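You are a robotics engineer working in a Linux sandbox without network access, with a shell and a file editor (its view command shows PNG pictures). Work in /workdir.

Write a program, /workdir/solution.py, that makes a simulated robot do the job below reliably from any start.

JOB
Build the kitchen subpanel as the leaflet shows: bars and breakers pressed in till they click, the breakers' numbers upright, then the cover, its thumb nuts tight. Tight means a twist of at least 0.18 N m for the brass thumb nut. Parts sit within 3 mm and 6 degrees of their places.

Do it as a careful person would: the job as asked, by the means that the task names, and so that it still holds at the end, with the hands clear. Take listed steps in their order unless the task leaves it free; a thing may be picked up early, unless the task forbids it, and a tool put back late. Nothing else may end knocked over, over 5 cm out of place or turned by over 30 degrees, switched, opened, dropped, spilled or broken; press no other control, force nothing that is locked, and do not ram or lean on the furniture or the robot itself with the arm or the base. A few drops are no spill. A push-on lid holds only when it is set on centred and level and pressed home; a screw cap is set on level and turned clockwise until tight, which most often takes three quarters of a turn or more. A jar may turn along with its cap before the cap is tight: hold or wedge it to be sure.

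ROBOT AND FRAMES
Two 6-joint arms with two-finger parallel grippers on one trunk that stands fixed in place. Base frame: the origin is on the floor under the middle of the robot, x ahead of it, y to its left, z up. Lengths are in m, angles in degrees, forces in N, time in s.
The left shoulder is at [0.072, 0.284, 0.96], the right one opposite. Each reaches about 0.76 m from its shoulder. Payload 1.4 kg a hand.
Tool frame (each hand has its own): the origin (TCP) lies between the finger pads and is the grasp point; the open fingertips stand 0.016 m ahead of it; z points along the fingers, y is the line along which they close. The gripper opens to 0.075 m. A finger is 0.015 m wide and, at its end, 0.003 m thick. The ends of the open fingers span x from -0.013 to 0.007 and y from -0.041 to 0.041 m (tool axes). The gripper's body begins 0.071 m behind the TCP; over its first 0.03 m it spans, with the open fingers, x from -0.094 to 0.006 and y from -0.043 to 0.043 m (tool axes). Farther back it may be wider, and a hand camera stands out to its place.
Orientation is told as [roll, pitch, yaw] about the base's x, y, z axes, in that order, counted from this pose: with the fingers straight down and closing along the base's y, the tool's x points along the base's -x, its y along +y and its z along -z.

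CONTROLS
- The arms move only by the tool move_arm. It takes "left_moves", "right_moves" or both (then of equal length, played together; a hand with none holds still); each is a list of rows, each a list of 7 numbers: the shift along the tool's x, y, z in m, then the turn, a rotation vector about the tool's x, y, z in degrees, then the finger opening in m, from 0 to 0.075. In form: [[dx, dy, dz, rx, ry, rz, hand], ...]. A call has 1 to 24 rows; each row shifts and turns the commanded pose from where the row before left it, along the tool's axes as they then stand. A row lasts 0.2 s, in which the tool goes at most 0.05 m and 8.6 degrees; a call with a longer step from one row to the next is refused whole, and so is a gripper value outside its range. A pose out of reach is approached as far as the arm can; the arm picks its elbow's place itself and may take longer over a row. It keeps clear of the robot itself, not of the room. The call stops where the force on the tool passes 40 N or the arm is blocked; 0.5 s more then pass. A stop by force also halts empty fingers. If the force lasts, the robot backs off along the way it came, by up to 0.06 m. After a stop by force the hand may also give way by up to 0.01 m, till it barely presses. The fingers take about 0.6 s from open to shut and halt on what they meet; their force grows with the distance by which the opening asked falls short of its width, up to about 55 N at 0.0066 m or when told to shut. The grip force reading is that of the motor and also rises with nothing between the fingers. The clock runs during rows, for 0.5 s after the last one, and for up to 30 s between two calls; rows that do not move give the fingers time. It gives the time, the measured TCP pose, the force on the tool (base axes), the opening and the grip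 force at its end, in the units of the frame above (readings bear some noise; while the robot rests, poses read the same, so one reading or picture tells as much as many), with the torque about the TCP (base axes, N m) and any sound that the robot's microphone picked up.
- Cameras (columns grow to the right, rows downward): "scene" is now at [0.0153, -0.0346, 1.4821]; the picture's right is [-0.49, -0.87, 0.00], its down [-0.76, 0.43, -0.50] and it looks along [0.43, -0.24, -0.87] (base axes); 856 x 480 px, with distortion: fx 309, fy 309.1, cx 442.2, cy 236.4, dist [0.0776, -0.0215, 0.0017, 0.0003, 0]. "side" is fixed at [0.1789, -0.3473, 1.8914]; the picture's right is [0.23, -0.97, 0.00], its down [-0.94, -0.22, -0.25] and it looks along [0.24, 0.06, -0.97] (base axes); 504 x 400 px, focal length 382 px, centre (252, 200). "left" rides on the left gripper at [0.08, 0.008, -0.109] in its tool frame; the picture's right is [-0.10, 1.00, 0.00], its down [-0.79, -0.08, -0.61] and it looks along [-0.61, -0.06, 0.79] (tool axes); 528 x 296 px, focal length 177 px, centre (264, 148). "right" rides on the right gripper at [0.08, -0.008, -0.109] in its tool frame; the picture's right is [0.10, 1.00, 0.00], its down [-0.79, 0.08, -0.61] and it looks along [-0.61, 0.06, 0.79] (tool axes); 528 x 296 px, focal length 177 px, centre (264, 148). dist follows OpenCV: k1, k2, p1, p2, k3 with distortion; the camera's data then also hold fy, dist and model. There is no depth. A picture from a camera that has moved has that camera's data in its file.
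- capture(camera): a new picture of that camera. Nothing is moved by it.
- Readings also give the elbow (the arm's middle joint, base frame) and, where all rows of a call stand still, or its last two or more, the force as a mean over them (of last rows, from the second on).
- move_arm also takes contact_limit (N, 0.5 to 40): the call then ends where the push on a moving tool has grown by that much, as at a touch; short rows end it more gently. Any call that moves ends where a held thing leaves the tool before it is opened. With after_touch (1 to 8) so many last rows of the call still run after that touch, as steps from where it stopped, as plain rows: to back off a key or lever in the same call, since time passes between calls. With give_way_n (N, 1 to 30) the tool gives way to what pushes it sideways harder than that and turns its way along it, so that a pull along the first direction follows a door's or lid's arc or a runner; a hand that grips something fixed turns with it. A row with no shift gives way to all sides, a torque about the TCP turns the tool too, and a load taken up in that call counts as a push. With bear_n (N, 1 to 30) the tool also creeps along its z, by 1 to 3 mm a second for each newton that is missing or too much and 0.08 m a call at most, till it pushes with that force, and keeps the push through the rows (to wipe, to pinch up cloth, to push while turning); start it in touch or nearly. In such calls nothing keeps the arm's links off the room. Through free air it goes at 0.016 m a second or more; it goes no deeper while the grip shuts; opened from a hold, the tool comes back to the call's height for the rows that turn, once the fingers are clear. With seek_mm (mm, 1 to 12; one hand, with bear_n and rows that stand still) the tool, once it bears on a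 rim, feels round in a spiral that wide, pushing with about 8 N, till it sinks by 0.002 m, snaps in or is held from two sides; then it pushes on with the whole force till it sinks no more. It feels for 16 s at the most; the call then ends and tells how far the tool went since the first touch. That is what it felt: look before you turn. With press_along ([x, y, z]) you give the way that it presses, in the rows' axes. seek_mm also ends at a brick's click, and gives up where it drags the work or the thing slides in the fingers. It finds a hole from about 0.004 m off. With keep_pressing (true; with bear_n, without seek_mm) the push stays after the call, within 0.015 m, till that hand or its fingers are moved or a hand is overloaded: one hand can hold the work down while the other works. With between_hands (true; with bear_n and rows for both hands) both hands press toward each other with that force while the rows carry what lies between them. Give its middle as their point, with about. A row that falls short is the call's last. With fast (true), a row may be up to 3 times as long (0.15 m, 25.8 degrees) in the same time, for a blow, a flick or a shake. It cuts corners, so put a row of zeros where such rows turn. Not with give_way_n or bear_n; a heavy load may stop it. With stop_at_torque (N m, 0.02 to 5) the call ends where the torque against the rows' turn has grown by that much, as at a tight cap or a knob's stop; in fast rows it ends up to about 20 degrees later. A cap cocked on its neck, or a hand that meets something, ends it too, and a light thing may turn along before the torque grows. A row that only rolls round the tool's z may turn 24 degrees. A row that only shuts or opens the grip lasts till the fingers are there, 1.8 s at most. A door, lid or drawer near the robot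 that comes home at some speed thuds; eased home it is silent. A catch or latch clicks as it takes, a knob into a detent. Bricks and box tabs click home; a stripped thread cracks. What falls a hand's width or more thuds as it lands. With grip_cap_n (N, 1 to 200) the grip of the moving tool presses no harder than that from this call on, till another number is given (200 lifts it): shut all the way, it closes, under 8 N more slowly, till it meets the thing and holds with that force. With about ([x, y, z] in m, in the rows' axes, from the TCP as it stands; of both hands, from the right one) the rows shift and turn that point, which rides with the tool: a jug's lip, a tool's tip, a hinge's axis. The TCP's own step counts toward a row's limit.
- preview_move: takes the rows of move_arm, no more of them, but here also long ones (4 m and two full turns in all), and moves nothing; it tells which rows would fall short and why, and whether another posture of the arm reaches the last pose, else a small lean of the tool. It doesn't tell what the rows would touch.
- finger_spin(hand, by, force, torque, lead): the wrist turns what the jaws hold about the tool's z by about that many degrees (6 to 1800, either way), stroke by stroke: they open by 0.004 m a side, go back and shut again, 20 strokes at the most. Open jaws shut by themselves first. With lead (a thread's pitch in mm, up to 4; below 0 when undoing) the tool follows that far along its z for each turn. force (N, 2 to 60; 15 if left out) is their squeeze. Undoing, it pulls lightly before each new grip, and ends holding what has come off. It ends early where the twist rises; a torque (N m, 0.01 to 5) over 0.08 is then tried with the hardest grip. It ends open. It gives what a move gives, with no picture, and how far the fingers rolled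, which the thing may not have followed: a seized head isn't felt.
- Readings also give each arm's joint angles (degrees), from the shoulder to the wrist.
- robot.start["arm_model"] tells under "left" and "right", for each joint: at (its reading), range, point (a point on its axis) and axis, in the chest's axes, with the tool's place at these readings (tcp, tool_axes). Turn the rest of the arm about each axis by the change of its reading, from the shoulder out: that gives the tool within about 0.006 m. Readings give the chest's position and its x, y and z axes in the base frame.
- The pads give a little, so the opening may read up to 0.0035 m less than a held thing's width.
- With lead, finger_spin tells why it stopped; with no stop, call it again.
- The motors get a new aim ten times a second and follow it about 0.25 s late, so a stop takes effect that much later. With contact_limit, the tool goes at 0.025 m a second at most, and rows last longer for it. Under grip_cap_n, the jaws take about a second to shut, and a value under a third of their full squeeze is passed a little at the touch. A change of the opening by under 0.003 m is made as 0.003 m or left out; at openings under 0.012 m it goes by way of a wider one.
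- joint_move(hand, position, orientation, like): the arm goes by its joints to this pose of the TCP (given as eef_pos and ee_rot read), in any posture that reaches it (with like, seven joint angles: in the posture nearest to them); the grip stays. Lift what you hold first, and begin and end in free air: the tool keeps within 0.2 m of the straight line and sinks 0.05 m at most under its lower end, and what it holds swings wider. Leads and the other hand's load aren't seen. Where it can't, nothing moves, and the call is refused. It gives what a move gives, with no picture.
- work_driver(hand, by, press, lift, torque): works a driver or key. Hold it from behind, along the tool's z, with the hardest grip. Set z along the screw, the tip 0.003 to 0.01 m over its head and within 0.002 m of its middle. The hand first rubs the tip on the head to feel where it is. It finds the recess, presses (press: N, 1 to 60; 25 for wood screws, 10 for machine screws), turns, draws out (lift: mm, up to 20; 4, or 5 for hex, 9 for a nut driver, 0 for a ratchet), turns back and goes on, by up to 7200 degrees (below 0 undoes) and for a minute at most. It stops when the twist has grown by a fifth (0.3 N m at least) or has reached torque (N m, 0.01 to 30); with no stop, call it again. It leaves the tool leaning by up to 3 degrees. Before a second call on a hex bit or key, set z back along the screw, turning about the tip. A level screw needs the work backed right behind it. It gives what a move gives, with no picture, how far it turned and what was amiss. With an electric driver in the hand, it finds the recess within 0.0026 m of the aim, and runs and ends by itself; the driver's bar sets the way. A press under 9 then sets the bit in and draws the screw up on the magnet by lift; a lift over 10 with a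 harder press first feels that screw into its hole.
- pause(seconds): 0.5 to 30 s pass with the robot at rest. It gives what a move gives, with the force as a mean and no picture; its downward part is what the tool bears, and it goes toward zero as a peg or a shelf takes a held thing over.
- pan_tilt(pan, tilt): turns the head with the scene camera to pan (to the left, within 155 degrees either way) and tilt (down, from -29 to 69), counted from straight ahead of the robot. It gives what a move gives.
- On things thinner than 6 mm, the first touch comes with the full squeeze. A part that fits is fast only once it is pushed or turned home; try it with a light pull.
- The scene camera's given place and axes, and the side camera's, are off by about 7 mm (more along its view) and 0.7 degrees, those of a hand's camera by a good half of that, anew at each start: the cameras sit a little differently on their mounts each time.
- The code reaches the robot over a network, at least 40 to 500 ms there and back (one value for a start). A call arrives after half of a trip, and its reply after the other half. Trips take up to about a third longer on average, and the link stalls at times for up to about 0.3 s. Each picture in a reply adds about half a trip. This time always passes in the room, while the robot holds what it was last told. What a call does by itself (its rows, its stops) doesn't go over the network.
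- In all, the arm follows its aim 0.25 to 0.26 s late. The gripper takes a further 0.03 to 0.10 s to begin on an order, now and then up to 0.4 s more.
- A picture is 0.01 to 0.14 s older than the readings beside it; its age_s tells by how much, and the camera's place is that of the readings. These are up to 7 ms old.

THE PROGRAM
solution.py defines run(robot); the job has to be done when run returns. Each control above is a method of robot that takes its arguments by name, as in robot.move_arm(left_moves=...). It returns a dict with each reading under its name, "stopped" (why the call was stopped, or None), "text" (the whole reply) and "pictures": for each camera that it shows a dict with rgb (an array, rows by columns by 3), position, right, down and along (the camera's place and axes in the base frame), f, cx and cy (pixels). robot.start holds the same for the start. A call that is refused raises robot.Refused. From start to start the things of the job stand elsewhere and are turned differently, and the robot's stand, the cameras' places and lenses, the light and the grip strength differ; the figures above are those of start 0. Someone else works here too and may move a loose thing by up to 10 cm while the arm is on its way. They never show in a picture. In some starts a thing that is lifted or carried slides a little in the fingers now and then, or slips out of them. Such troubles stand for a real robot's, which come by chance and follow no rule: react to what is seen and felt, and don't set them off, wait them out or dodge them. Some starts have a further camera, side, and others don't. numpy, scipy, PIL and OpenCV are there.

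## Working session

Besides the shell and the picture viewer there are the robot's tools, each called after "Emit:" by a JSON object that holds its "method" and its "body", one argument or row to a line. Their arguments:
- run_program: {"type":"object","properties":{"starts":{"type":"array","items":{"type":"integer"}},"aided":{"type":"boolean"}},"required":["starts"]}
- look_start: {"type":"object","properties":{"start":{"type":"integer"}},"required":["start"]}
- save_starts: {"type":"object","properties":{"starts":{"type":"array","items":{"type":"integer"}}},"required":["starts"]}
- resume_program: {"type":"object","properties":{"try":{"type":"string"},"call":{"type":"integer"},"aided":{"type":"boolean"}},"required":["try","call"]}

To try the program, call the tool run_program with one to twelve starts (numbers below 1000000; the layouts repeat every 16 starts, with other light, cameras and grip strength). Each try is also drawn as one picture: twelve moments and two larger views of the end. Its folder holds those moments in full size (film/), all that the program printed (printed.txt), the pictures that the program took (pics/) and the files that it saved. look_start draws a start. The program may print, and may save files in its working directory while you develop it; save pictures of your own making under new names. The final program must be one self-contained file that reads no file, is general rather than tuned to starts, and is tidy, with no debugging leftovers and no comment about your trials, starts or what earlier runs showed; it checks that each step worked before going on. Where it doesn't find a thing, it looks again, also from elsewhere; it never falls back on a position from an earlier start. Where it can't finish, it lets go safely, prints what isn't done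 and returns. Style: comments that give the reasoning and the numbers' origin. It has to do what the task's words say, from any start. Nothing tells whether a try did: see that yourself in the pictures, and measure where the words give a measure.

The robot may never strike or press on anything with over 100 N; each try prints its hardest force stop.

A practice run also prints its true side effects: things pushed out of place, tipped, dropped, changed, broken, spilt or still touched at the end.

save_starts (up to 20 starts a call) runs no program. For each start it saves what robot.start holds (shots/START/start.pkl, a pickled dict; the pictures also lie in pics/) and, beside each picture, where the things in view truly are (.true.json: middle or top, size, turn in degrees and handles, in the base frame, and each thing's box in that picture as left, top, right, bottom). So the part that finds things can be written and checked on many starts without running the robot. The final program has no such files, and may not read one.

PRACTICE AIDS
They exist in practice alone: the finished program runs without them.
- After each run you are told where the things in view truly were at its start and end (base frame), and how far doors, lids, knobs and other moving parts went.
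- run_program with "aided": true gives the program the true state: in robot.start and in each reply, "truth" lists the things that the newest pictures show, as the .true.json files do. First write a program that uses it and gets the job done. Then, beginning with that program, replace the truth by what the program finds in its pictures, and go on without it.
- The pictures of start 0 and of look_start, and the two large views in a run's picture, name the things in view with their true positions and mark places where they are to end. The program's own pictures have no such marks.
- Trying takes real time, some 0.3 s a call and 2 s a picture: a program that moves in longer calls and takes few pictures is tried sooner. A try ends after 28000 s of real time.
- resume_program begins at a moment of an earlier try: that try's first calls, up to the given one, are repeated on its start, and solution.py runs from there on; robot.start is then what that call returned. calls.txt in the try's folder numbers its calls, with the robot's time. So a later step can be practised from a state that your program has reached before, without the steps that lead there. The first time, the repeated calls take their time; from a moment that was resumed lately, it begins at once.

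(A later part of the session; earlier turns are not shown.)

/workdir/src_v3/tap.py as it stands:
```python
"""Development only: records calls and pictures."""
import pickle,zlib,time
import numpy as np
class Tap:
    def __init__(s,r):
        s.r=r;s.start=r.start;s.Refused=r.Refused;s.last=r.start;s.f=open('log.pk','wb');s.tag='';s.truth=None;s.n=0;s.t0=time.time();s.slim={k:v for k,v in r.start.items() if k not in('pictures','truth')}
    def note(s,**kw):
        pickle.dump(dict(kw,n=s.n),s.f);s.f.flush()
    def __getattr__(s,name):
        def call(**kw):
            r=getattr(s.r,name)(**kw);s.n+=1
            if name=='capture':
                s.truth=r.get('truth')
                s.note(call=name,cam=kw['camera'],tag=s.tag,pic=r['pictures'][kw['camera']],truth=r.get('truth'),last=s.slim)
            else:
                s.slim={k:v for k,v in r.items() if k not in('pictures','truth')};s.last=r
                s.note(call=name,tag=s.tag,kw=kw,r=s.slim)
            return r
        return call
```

```bash
cd /workdir; ls; wc -l src/*.py; cat sol_main.py; cat cfg.json
```

```text
__pycache__
ba0.py
boxfits.pkl
boxfits2.pkl
boxfits3.pkl
brkviews.pkl
cfg.json
data
dev.py
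fingers.pkl
fitbox.py
fitbrk.py
h1.npy
h2.npy
mkdata.py
mkheld.py
mm.py
mont.py
mounts.pkl
nn.py
o1
o2
pics
pl.py
runs
shots
sol_drag.py
sol_main.py
sol_nut.py
sol_nut2.py
sol_press.py
solution.py
src
src_v1
src_v2
src_v3
start0
t1.py
t2.py
t3.py
t_kin.py
tdet.py
theld.py
top.py
tplan.py
tpress.py
tr.py
tri.pkl
up.py
v
vdet.py
zoom.py
   229 src/arm.py
    43 src/cam.py
   138 src/cell.py
   150 src/colours.py
    49 src/devlog.py
   149 src/edges.py
    69 src/explore.py
    83 src/grips.py
    58 src/hand.py
   115 src/kin.py
    64 src/lab.py
    48 src/parts.py
   225 src/plan.py
   124 src/room.py
   201 src/search.py
   126 src/shapes.py
    19 src/tap.py
   427 src/work.py
  2317 total
import sys,os,pickle,traceback
os.environ['OPENBLAS_NUM_THREADS']='1'
sys.path[:0]=['/workdir/src','/workdir']
from work import *
from tap import Tap
import json
def run(robot):
    cv2.setNumThreads(1)
    cfg=json.load(open('/workdir/cfg.json'))
    D.robot=robot=Tap(robot)
    if robot.start['t']>0: C=restore(robot,*cfg['resume'])
    else:
        C=Cell(robot);begin(C)
        note('missing',[t.name for t in C.things if t.T is None])
    try:
        for k in cfg['seats']:
            name,S=LEAFLET[k]
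            if any(t.home and np.linalg.norm((t.T-C.box@S)[:3,3])<.005 for t in C.things): continue
            if not install(C,name,C.box@S):
                note(k,name,'FAILED',loud=True)
                if cfg.get('stop',1): break
    except Exception: note(traceback.format_exc()[-600:],loud=True)
    save(C,'end')
{"seats":[13,14,15,16],"resume":["029_start1",67],"stop":0}
```

```bash
cd /workdir; cat src/work.py
```

```text
from plan import *


def widest(cell, thing, tools, width, most=0.02):
    """The widest opening, up to most beyond the thing's width, at which the gripper keeps clear at these poses."""
    openings = np.minimum(width + np.arange(most, 0.005, -0.002), 0.075)
    gaps = [hand_gap(np.array(tools), opening, cell.solids(thing)[1:]).min() for opening in openings]
    return openings[np.argmax(np.minimum(gaps, 0.004) + 0.3 * openings)]


def approach(cell, thing, T, width, opening):
    """The pose just clear of a thing from which the gripper has the most room on its way to the grasp T."""
    ways = np.array([mix * np.array([0, 0, 1]) - (1 - mix) * T[:3, 2] for mix in (1, 0.67, 0.33, 0)])
    ways = pose(ways[:, None] / np.linalg.norm(ways, axis=1)[:, None, None] * np.arange(0.004, 0.041, 0.004)[:, None]) @ T
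    way = max(ways, key=lambda tools: np.minimum(hand_gap(tools, opening, cell.solids()[1:]), 0.008).sum())
    clear = hand_gap(way, max(width - 0.008, 0), [(thing.kind.blocks, thing.T)]) > 0.006
    return way[max(clear.argmax(), 2) if clear.any() else -1]


def look_closely(cell, arm, thing):
    """Brings the map of a thing and its neighbours, and the tool's place among them, up to date."""
    cam = arm.picture()
    located = cell.locate(arm, cam)
    if not examine(cell, arm, cam, thing):
        thing.sure = False
        if not examine(cell, arm, cam, thing, 0.13):
            return False
    # That the thing rests on the bench tells the camera's height and tilt, also where the box is out of sight.
    shapes, things = cell.scene(cam, arm)
    k = things.index(thing)
    fit = Fit(cam, shapes, [k, 0] if located else [k], [k], diagonal(loose(0.002, 0.3), planar(thing.T, 0.003, rad(2))), BENCH, False)
    thing.T = fit.things[k][1]
    arm.believe(cam.T)
    note("close", "located" if located else "", cell.last_locate[0], "%.2f" % cell.last_locate[1], fmt(cell.last_locate[2][:3]), fmt(fit.x[:3] * 1e3))  #dev
    for other in cell.things:
        if other is not thing and other.T is not None and not other.home and np.linalg.norm(other.middle - thing.middle) < 0.13:
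            old = other.T
            if cell.refit(arm, cam, other, 0.003, 3).share.max() < 0.45:
                other.T = old
    return True


def take(cell, arm, thing, g):
    """Picks a thing up with its grasp number g. Returns False if a look shows that the plan no longer holds."""
    G, width, planned = thing.kind.tools[g], thing.kind.widths[g], thing.T
    arm.grip(widest(cell, thing, [planned @ G], width))
    cell.travel(arm, arm.solve(lookout(planned @ G))[0])
    if not look_closely(cell, arm, thing):
        cell.phantoms.append((thing.name, thing.middle))
        look_again(cell, arm, thing, thing.middle)
        return False
    thing.T = min(thing.T @ thing.kind.turns, key=lambda T: np.linalg.norm(T - planned))
    T = thing.T @ G
    opening = widest(cell, thing, [T], width)
    if (np.linalg.norm((T - planned @ G)[:3, 3]) > 0.015 or np.linalg.norm((T - planned @ G)[:3, :3]) > 0.3
            or not np.isfinite(strain(*arm.solve(T), 0.5)) or hand_gap(T[None], opening, cell.solids(thing)[1:])[0] < 0):
        note("replan", fmt(six(inv(planned) @ thing.T)), strain(*arm.solve(T), 0.5))  #dev
        return False
    arm.grip(opening)
    hover = approach(cell, thing, T, width, opening)
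    arm.line(hover, speed=0.06)
    arm.settle(hover, 0.0018, PAD, tries=3)
    arm.line(T, speed=0.04)
    miss = arm.settle(T, 0.0018, PAD, 0.8)
    if miss < 0.005:
        arm.grip(0)
    note("gripped", fmt(six(inv(T) @ arm.tool())), "w %.1f of %.1f, open %.0f" % (arm.width * 1e3, width * 1e3, opening * 1e3), fmt((hover - T)[:3, 3] * 1e3, 0))  #dev
    # The pads give by up to 3.5 mm.
    if not -0.005 < arm.width - width < 0.002:
        thing.sure = False
        arm.grip(opening)
        arm.line(hover, lookout(T))
        return False
    # The pads have turned and pushed the thing's faces into line with their own.
    off = inv(T) @ arm.tool()
    cell.held, arm.load = thing, arm.width
    cell.grasp = cell.anchor = G @ pose(off[:3, 3] * (1, 0, 1), rot(1, logm(off[:3, :3])[1]))
    arm.line(up(arm.tool(), 0.03))
    return True


def watch(cell, arm, T):
    """Looks at the held thing and the box. Returns the thing's shift and turn from pose T."""
    cam = arm.picture()
    gripped, share = cell.anchor, refit_held(cell, arm, cam)
    cell.locate(arm, cam)
    miss = offset(T, arm.tool() @ inv(cell.grasp))
    note("watch", mmd(miss), "held %.2f" % share, fmt(six(inv(gripped) @ cell.grasp)), "slid" * (cell.anchor is not gripped), cell.last_locate[0], "%.2f" % cell.last_locate[1], truly(cell, cell.held, arm.tool() @ inv(cell.grasp)))  #dev
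    cell.scene(cam, arm); show(cell, cam, [cell.held.T], cell.held)  #dev
    return miss


def align(cell, arm, T, height, within, turn=0.03, tries=5):
    """Brings the held thing to where it will sink by this height to pose T, by pictures of it and of the box."""
    for k in range(tries + 1):
        hover = arm.over(T @ cell.grasp, height, cell.foot)
        if k and arm.settle(hover, within, cell.foot, turn=turn, tries=0) < within:
            return True
        if k < tries:
            arm.settle(hover, 0.7 * within, cell.foot, turn=turn)
            watch(cell, arm, hover @ inv(cell.grasp))
    return False


def carry(cell, arm, poses, fees, entry, height):
    """Takes the held thing to about this height over that of the poses which suits the grasp best, and returns the pose."""
    there = None
    for _ in range(4):
        tools = poses @ cell.grasp
        cost = fees + strain(*arm.solve(tools), 0.5) + strain(*arm.solve(entry @ tools), 0.3) / 2
        cost += tightness([arm], tools, np.full(len(tools), arm.width), cell.solids())[0]
        if not np.isfinite(cost.min()):
            break
        if there is not None and cost[there] < cost.min() + 1.5:
            return poses[there]
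        there = cost.argmin()
        note("carry to", there, "%.1f" % cost[there])  #dev
        cell.travel(arm, arm.solve(arm.over(tools[there], height, cell.foot))[0])
        watch(cell, arm, poses[there])
    raise Setback("the grasp doesn't suit the place")


def touch_down(cell, arm, T, force):
    """Lowers the held thing to pose T and lets it bear with a force. Returns its shift and turn from T."""
    joints = arm.lower(T @ cell.grasp, cell.foot)
    pre = offset(T, arm.tool() @ inv(cell.grasp))  #dev
    arm.push((0, 0, -force), cell.foot, joints)
    mid = offset(T, arm.tool() @ inv(cell.grasp))  #dev
    arm.relax()
    note("down", mmd(pre), mmd(mid), mmd(offset(T, arm.tool() @ inv(cell.grasp))))  #dev
    return offset(T, arm.tool() @ inv(cell.grasp))


def let_go(cell, arm, T):
    """Opens the fingers on the held thing, which comes to rest at T, and draws the hand away."""
    thing, tool, width = cell.held, arm.tool(), arm.width + 0.001
    opening = widest(cell, thing, [tool], width, 0.014)
    arm.grip(opening)
    cell.held, thing.T, thing.sure = None, T, False
    arm.line(approach(cell, thing, tool, width, opening), lookout(tool), speed=0.06)


def put_down(cell, arm, T):
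    """Sets the held thing on the bench: at pose T, or elsewhere if the way it is held doesn't allow that."""
    stops, tolls = stops_for(cell, cell.held)
    T = carry(cell, arm, np.concatenate([[T], stops]), np.r_[0, 4 + tolls + np.linalg.norm(stops - T, axis=(1, 2))], np.eye(4), 0.03)
    arm.settle(arm.over(T @ cell.grasp, 0.012, cell.foot), 0.003, cell.foot, turn=0.06)
    let_go(cell, arm, pose(touch_down(cell, arm, T, 2.0)[:3] * (1, 1, 0)) @ T)


def fingertip(cell, point):
    """The arm, the pose of its shut gripper and the point of that which press on a point with the least bend in the joints."""
    yaws, leans = np.meshgrid(rad(np.arange(-30, 31, 5)), rad(np.arange(-60, 31, 2)))
    options = []
    for arm in cell.arms:
        # The hand leans about its closing axis, so that both fingers bear.
        R = rot(2, np.arctan2(*(point - BASE[arm.hand])[1::-1]) + yaws.ravel()) @ rot(1, leans.ravel()) @ DOWN
        low = FINGERS[((R @ FINGERS[:, :3].T)[:, 2] - FINGERS[:, 3]).argmin(1)]
        tips = low[:, :3] * (1, 0, 1) - low[:, 3:4] * R[:, 2]
        tools = pose(point - (R @ tips[..., None])[..., 0], R)
        joints, spare = arm.solve(tools)
        bends = np.abs(jacobian(arm.hand, joints, tips)[:, 2] / STIFFNESS)
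        cost = strain(joints, spare) + 300 * bends.max(1) + 200 * bends.sum(1) + 400 * bends[:, 4:].sum(1) + np.where(spare > 0.011, 0, 9)
        gaps = hand_gap(up(tools, 0.004), 0.0, cell.solids())
        options += zip(cost + crowding(gaps + 0.001), [arm] * len(R), tools, tips)
    note("fingertip cost %.1f" % min(o[0] for o in options))  #dev
    return min(options, key=lambda option: option[0])[1:]


def press(cell, thing, S, spot, slant=0.0):
    """Presses a part into its seat S with the shut fingertips on a spot of it, till it clicks.

    The push has to aim at the middle of the part's foot. Slanting it outward, by slant at most, spares joint 4."""
    arm, T, tip = fingertip(cell, apply(S, spot))
    outward = (T[:3, 3] - BASE[arm.hand]) * (1, 1, 0)
    outward /= np.linalg.norm(outward)
    J = jacobian(arm.hand, arm.solve(T)[0], tip)[:3] / STIFFNESS
    way = np.clip((J[2, 3] - J[2, 1]) / (outward @ J[:, 3]), 0, slant) * outward - (0, 0, 1)
    T = pose(-spot[2] * way * (1, 1, 0)) @ T
    arm.grip(0)
    cell.travel(arm, arm.solve(arm.over(T, 0.025, tip))[0])
    cam = arm.picture()
    cell.locate(arm, cam)
    thing.T = S
    fit = cell.refit(arm, cam, thing, 0.002, 2, 3)
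    note("seated", fmt(six(inv(S) @ thing.T)), "%.2f" % fit.share.max(), arm.hand, "lean %.0f" % np.degrees(np.arccos(-T[2, 2])), truly(cell, thing, thing.T))  #dev
    show(cell, cam, [thing.T], thing)  #dev
    T = pose(apply(thing.T, spot) - apply(S, spot)) @ T
    arm.settle(arm.over(T, 0.008, tip), 0.0012, tip, turn=0.01)
    clicks, joints = cell.clicks, arm.lower(T, tip)
    # The line of the push is uncertain by some millimetres, so it sweeps across the foot's narrow side.
    narrow = thing.kind.size[:2].argmin()
    ways = way + np.outer((0, -0.5, -1, 0, 0.5, 1, 0), S[:3, narrow]) * min(0.3 * thing.kind.size[narrow] / spot[2], 0.18)
    # At about 11 degrees of bend in a joint the arm stops as blocked.
    most = ways * rad(10.5) / np.abs(arm.bend(ways, tip)).max(1, keepdims=True)
    try:
        for share in (0.15, 0.35, 0.5, 0.65, 0.8, 0.9, 1, 1.1):
            arm.push(share * (most if share > 0.4 else most[0]), tip, joints)
            slid = offset(T, arm.tool(), tip)[:3]
            note("press", "%.1f" % (share * -most[0, 2]), fmt(way, 2), fmt(slid * 1e3), fmt(arm.force), arm.reply.get("heard"), fmt(np.degrees(arm.aim - arm.read)))  #dev
            if cell.clicks > clicks or np.linalg.norm(slid[:2]) > 0.009:
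                break
        arm.relax()
    except Setback:
        note("blocked")  #dev
    arm.line(up(arm.tool(), 0.025))
    return cell.clicks > clicks


def fit_bar(cell, arm, thing, S):
    goal = carry(cell, arm, *goals_for(cell, thing.name, S), 0.025)
    for _ in range(3):
        align(cell, arm, goal, 0.012, 0.0014, tries=3)
        touch_down(cell, arm, goal, 4.0)
        # The pocket's funnel takes each end of the bar from 3.2 mm off.
        miss = watch(cell, arm, goal)
        if max(abs(miss[0]) + abs(miss[5]) * thing.kind.size[1] / 2, abs(miss[1])) < 0.0028 and miss[2] < 0.006:
            let_go(cell, arm, S)
            return any(press(cell, thing, S, (0, 0, 0.023), 0.17) for _ in range(2))
        arm.line(arm.over(goal @ cell.grasp, 0.014, cell.foot))
    raise Setback("the bar doesn't find its pocket")


def slip_between(cell, arm, S, side):
    """Two neighbours leave a breaker 0.8 mm a side. So it goes in rolled: low edge first, then sliding down one of them."""
    low, toward = apply(inv(cell.grasp), (0, side * 0.0123, 0)), side * S[:3, 1]
    for _ in range(4):
        start = rolled(S, side, 0.004, 7, 0.004)
        align(cell, arm, start, 0.017, 0.0015, 0.04, 3)
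        arm.lower(start @ cell.grasp, low)
        note("edge down", fmt(six(inv(start) @ arm.tool() @ inv(cell.grasp))))  #dev
        if offset(start @ cell.grasp, arm.tool(), low)[2] < 0.0035:
            arm.line(rolled(S, side, 0.006, 7) @ cell.grasp, speed=0.01, touch=True, bend=arm.bend(2 * toward - (0, 0, 0.5), low))
            note("edge across", fmt(six(inv(rolled(S, side, 0.006, 7)) @ arm.tool() @ inv(cell.grasp))))  #dev
            arm.line(*[rolled(S, side, *step) @ cell.grasp for step in ((0.009, 2.5), (0.02, 2), (0.028, 1))], speed=0.02, touch=True,
                     bend=arm.bend(toward - (0, 0, 1), low))
            note("between", mmd(offset(rolled(S, side, 0.028, 1), arm.tool() @ inv(cell.grasp))))  #dev
            if offset(rolled(S, side, 0.028, 1) @ cell.grasp, arm.tool(), low)[2] < 0.007:
                return
        arm.line(arm.over(start @ cell.grasp, 0.02, low), speed=0.05)
    raise Setback("the breaker doesn't get between its neighbours")


def fit_breaker(cell, arm, thing, S):
    sides = neighbours(cell, S, thing.kind.size[1])
    carry(cell, arm, *goals_for(cell, thing.name, S), 0.06 if sides else 0.03)
    if len(sides) == 2:
        slip_between(cell, arm, S, sides[0])
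    elif sides:
        beside = S @ pose((0, -0.007 * sides[0], 0.025)) @ cell.grasp
        arm.line(up(beside, 0.047))
        arm.settle(up(beside, 0.047), 0.003, cell.foot, tries=2)
        arm.line(beside, speed=0.05)
    # Over a neighbour the fingers can't go all the way down: from there the breaker slides.
    solids = cell.solids()
    end = next(up(S, h) for h in np.arange(0, 0.03, 0.001) if hand_gap(up(S, h)[None] @ cell.grasp, arm.width + 0.008, solids)[0] > 0.001)
    for _ in range(3):
        align(cell, arm, end, 0.008 if sides else 0.022, 0.0015, 0.02, 3)
        touch_down(cell, arm, end, 2.0)
        # The tray's funnel takes the breaker from 3.2 mm off.
        miss = watch(cell, arm, end)
        if np.abs(miss[:2]).max() < 0.0026 and miss[2] < 0.005:
            let_go(cell, arm, S)
            return any(press(cell, thing, S, (0.003, 0, 0.0603)) for _ in range(2))
    raise Setback("the breaker doesn't find its place")


def slide_on(cell, arm, end, depth, turn):
    """Sets the held thing on its studs and lets it down them, by this depth, to the pose end."""
    top, angles = up(end, depth), np.arange(0, 4.1 * np.pi, np.pi / 6)
    for _ in range(4):
        align(cell, arm, top, 0.01, 0.001, turn, 5)
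        note("aligned", mmd(offset(top, arm.tool() @ inv(cell.grasp))))  #dev
        for radius in (0, 0.002, 0.004):
            if radius:
                # It rests on a stud's tip: it feels round under a light push, till the hole comes by.
                spiral = np.c_[np.cos(angles), np.sin(angles), 0 * angles] * np.linspace(radius - 0.002, radius, len(angles))[:, None]
                arm.line(*pose(spiral) @ up(top, -0.003) @ cell.grasp, speed=0.012, touch=True, bend=arm.bend((0, 0, -1), cell.foot))
                note("spiral", radius, mmd(offset(top, arm.tool() @ inv(cell.grasp))))  #dev
            elif touch_down(cell, arm, up(top, -0.004), 1.0)[2] > 0.0045:
                continue
            if offset(top, arm.tool() @ inv(cell.grasp))[2] < -0.0015:
                arm.line(end @ cell.grasp, speed=0.02, touch=True, bend=arm.bend((0, 0, -1), cell.foot))
                if watch(cell, arm, end)[2] < 0.0045:
                    return
        arm.line(up(arm.tool(), 0.008), arm.over(top @ cell.grasp, 0.015, cell.foot), speed=0.04)
        watch(cell, arm, top)
    raise Setback("it doesn't find its studs")


def fit_cover(cell, arm, thing, S):
    carry(cell, arm, *goals_for(cell, thing.name, S), 0.045)
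    slide_on(cell, arm, S, STUD_TIP / 1000 - RIM / 1000, 0.12)
    let_go(cell, arm, S)
    return True


def best_stroke(cell, thing, S):
    """The arm and the tool poses of the longest clockwise stroke round a stud, the hand leaning about its closing axis."""
    grasps = thing.kind.tools[thing.kind.tools[:, 1, 1] > 0]
    tools = up(S, 0.002) @ pose(R=rot(2, -rad(np.arange(0, 360, 5)))) @ grasps[:, None]
    flat, solids, options = tools.reshape(-1, 4, 4), cell.solids(thing), []
    gap = np.minimum(hand_gap(flat, 0.026, solids), hand_gap(flat, 0.044, solids))
    for arm in cell.arms:
        joints, spare = arm.solve(flat)
        cost = np.where((gap > 0.003) & (spare > 0.008), strain(joints, spare, 1.5), np.inf).reshape(len(grasps), -1)
        for row, way in zip(np.tile(cost, 2), np.tile(tools, (1, 2, 1, 1))):
            for first in np.nonzero(np.isinf(row[:-1]) & np.isfinite(row[1:]))[0][:2] + 1:
                count = np.isinf(np.r_[row[first:], np.inf]).argmax()
                options.append((count - row[first:first + count].mean(), arm, way[first:first + count]))
    return max(options, key=lambda option: option[0], default=(0, None, None))[1:]


def nut_height(cell, arm, thing, way):
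    """Goes to look at a nut from the start of its stroke. Returns how far it stands over the cover, and how well it shows."""
    S = thing.T
    cell.travel(arm, arm.solve(lookout(way[0]))[0])
    cam = arm.picture()
    cell.locate(arm, cam)
    shapes, things = cell.scene(cam, arm)
    k = things.index(thing)
    fit = Fit(cam, shapes, [k], [k], diagonal(np.zeros((6, 0)), np.diag([0.0003, 0.0003, 0.005, 0.005, 0.005, 0])), BENCH)
    note("nut height", fmt(fit.x[6:9] * 1e3), "%.2f" % fit.share[k], cell.last_locate[0], "%.2f" % cell.last_locate[1], truly(cell, thing, S))  #dev
    show(cell, cam, [fit.things[k][1]], thing)  #dev
    return fit.x[8], fit.share[k]


def stroke(arm, way, squeeze, twist, turning):
    """Grips a nut and turns it along the way till the twist grows by so much. Returns the degrees turned, and whether it did."""
    arm.grip(0, grip_cap_n=squeeze)
    if not 0.021 < arm.width < 0.028:
        raise Setback("no nut between the fingers")
    start, tight = arm.tool(), False
    try:
        arm.follow(arm.solve(way[1:])[0], touch=True, turning=turning, stop_at_torque=twist)
    except Stopped as stop:
        tight = "torque" in str(stop)
        if not tight:
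            raise
    finally:
        note("stroke", squeeze, tight, "w %.1f f %.0f" % (arm.width * 1e3, arm.reply[arm.hand + "_gripper_force"]), "tz %.2f" % arm.reply[arm.hand + "_torque"][2], fmt(six(inv(way[-1]) @ arm.tool())), arm.reply.get("heard"))  #dev
        k = np.linalg.norm(way - arm.tool(), axis=(1, 2)).argmin()
        arm.grip(0.044, grip_cap_n=200)
    arm.follow(arm.solve(way[k::-1])[0])
    return 5 * k, tight


def tighten(cell, thing, S):
    """Runs a nut down its stud and tightens it. Returns whether it is tight on the cover."""
    arm, way = best_stroke(cell, thing, S)
    if arm is None:
        return False
    arm.grip(0.044)
    thing.T = S
    height, share = nut_height(cell, arm, thing, way)
    arm.line(up(way[0], 0.025), up(way[0], THREAD), speed=0.06)
    turned, firm, done = 0, False, False
    while not done and turned < 360 * (TURNS + 3):
        here = up(way, THREAD * max(1 - turned / 360 / TURNS, 0))
        # Squeezed with 25 N the pads slip at about 0.35 N m, which spares the thread when the nut comes home at speed.
        # Then the full grip and a slow turn have to meet 0.3 N m at once: well over the 0.18 asked for.
        by, tight = stroke(arm, here[:6], 200, 0.3, 8) if firm else stroke(arm, here, 25, 0.2, 37)
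        turned, done, firm = turned + by, firm and tight, tight
        note("turned", turned, *([t["yaw"] for t in (D.robot.capture(camera="scene"), D.robot.truth or [])[1] if "nut" in t["name"] and np.linalg.norm(np.array(t["centre"]) - S[:3, 3]) < 0.03] if tight and os.path.exists("/workdir/yaw") else []))  #dev
    arm.line(up(arm.tool(), 0.025))
    height, share = nut_height(cell, arm, thing, way)
    return done and height < 0.0025


def fit_nut(cell, arm, thing, S):
    end = carry(cell, arm, *goals_for(cell, thing.name, S), 0.03)
    slide_on(cell, arm, end, (STUD_TIP - RIM - 2) / 1000 - THREAD, 0.03)
    let_go(cell, arm, end)
    return tighten(cell, thing, S)


def recover(cell, arm, origin):
    """Frees the hand after a setback: what it has lost is looked for, and what it holds goes back to its origin."""
    thing = cell.held
    if thing and arm.width < arm.load - 0.004:
        where, cell.held = arm.tool()[:3, 3], None
        thing.T, arm.load = None, 0.0
        arm.line(up(arm.tool(), 0.04))
        look_again(cell, arm, thing, where)
    else:
        arm.line(up(arm.tool(), 0.04))
        if thing:
            put_down(cell, arm, origin)


def install(cell, name, S):
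    """Brings one part of this name to its seat S, planning anew after every step."""
    goals = goals_for(cell, name, S)
    for _ in range(12):
        options = [(*plan(cell, t, *goals), t) for t in cell.things if t.name == name and not t.home and t.T is not None]
        cost, steps, thing = min(options, key=lambda option: option[0], default=(0, None, None))
        if steps is None:
            return False
        note("plan", name, "%.1f" % cost, desc(thing, steps))  #dev
        save(cell, name)  #dev
        arm, g, thing.T, goal = steps[0]
        try:
            if take(cell, arm, thing, g):
                origin = thing.T
                if len(steps) > 1:
                    put_down(cell, arm, goal)
                elif FITTERS[name.split()[-1]](cell, arm, thing, S):
                    thing.T, thing.home = S, True
                    return True
                else:
                    return False
        except Setback as setback:
            note("SETBACK", name, setback, loud=True)  #dev
            recover(cell, arm, steps[0][2])
    return False


FITTERS = dict(bar=fit_bar, breaker=fit_breaker, cover=fit_cover, nut=fit_nut)
STOCK = [name for name in TELLTALE for part, _ in LEAFLET if part == name]


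def begin(cell):
    cell.things = [Thing(name) for name in STOCK]
    cams = [find_box(cell)]
    for arm in cell.arms:
        cams += cell.calibrate(arm)
    survey(cell, cams)
```

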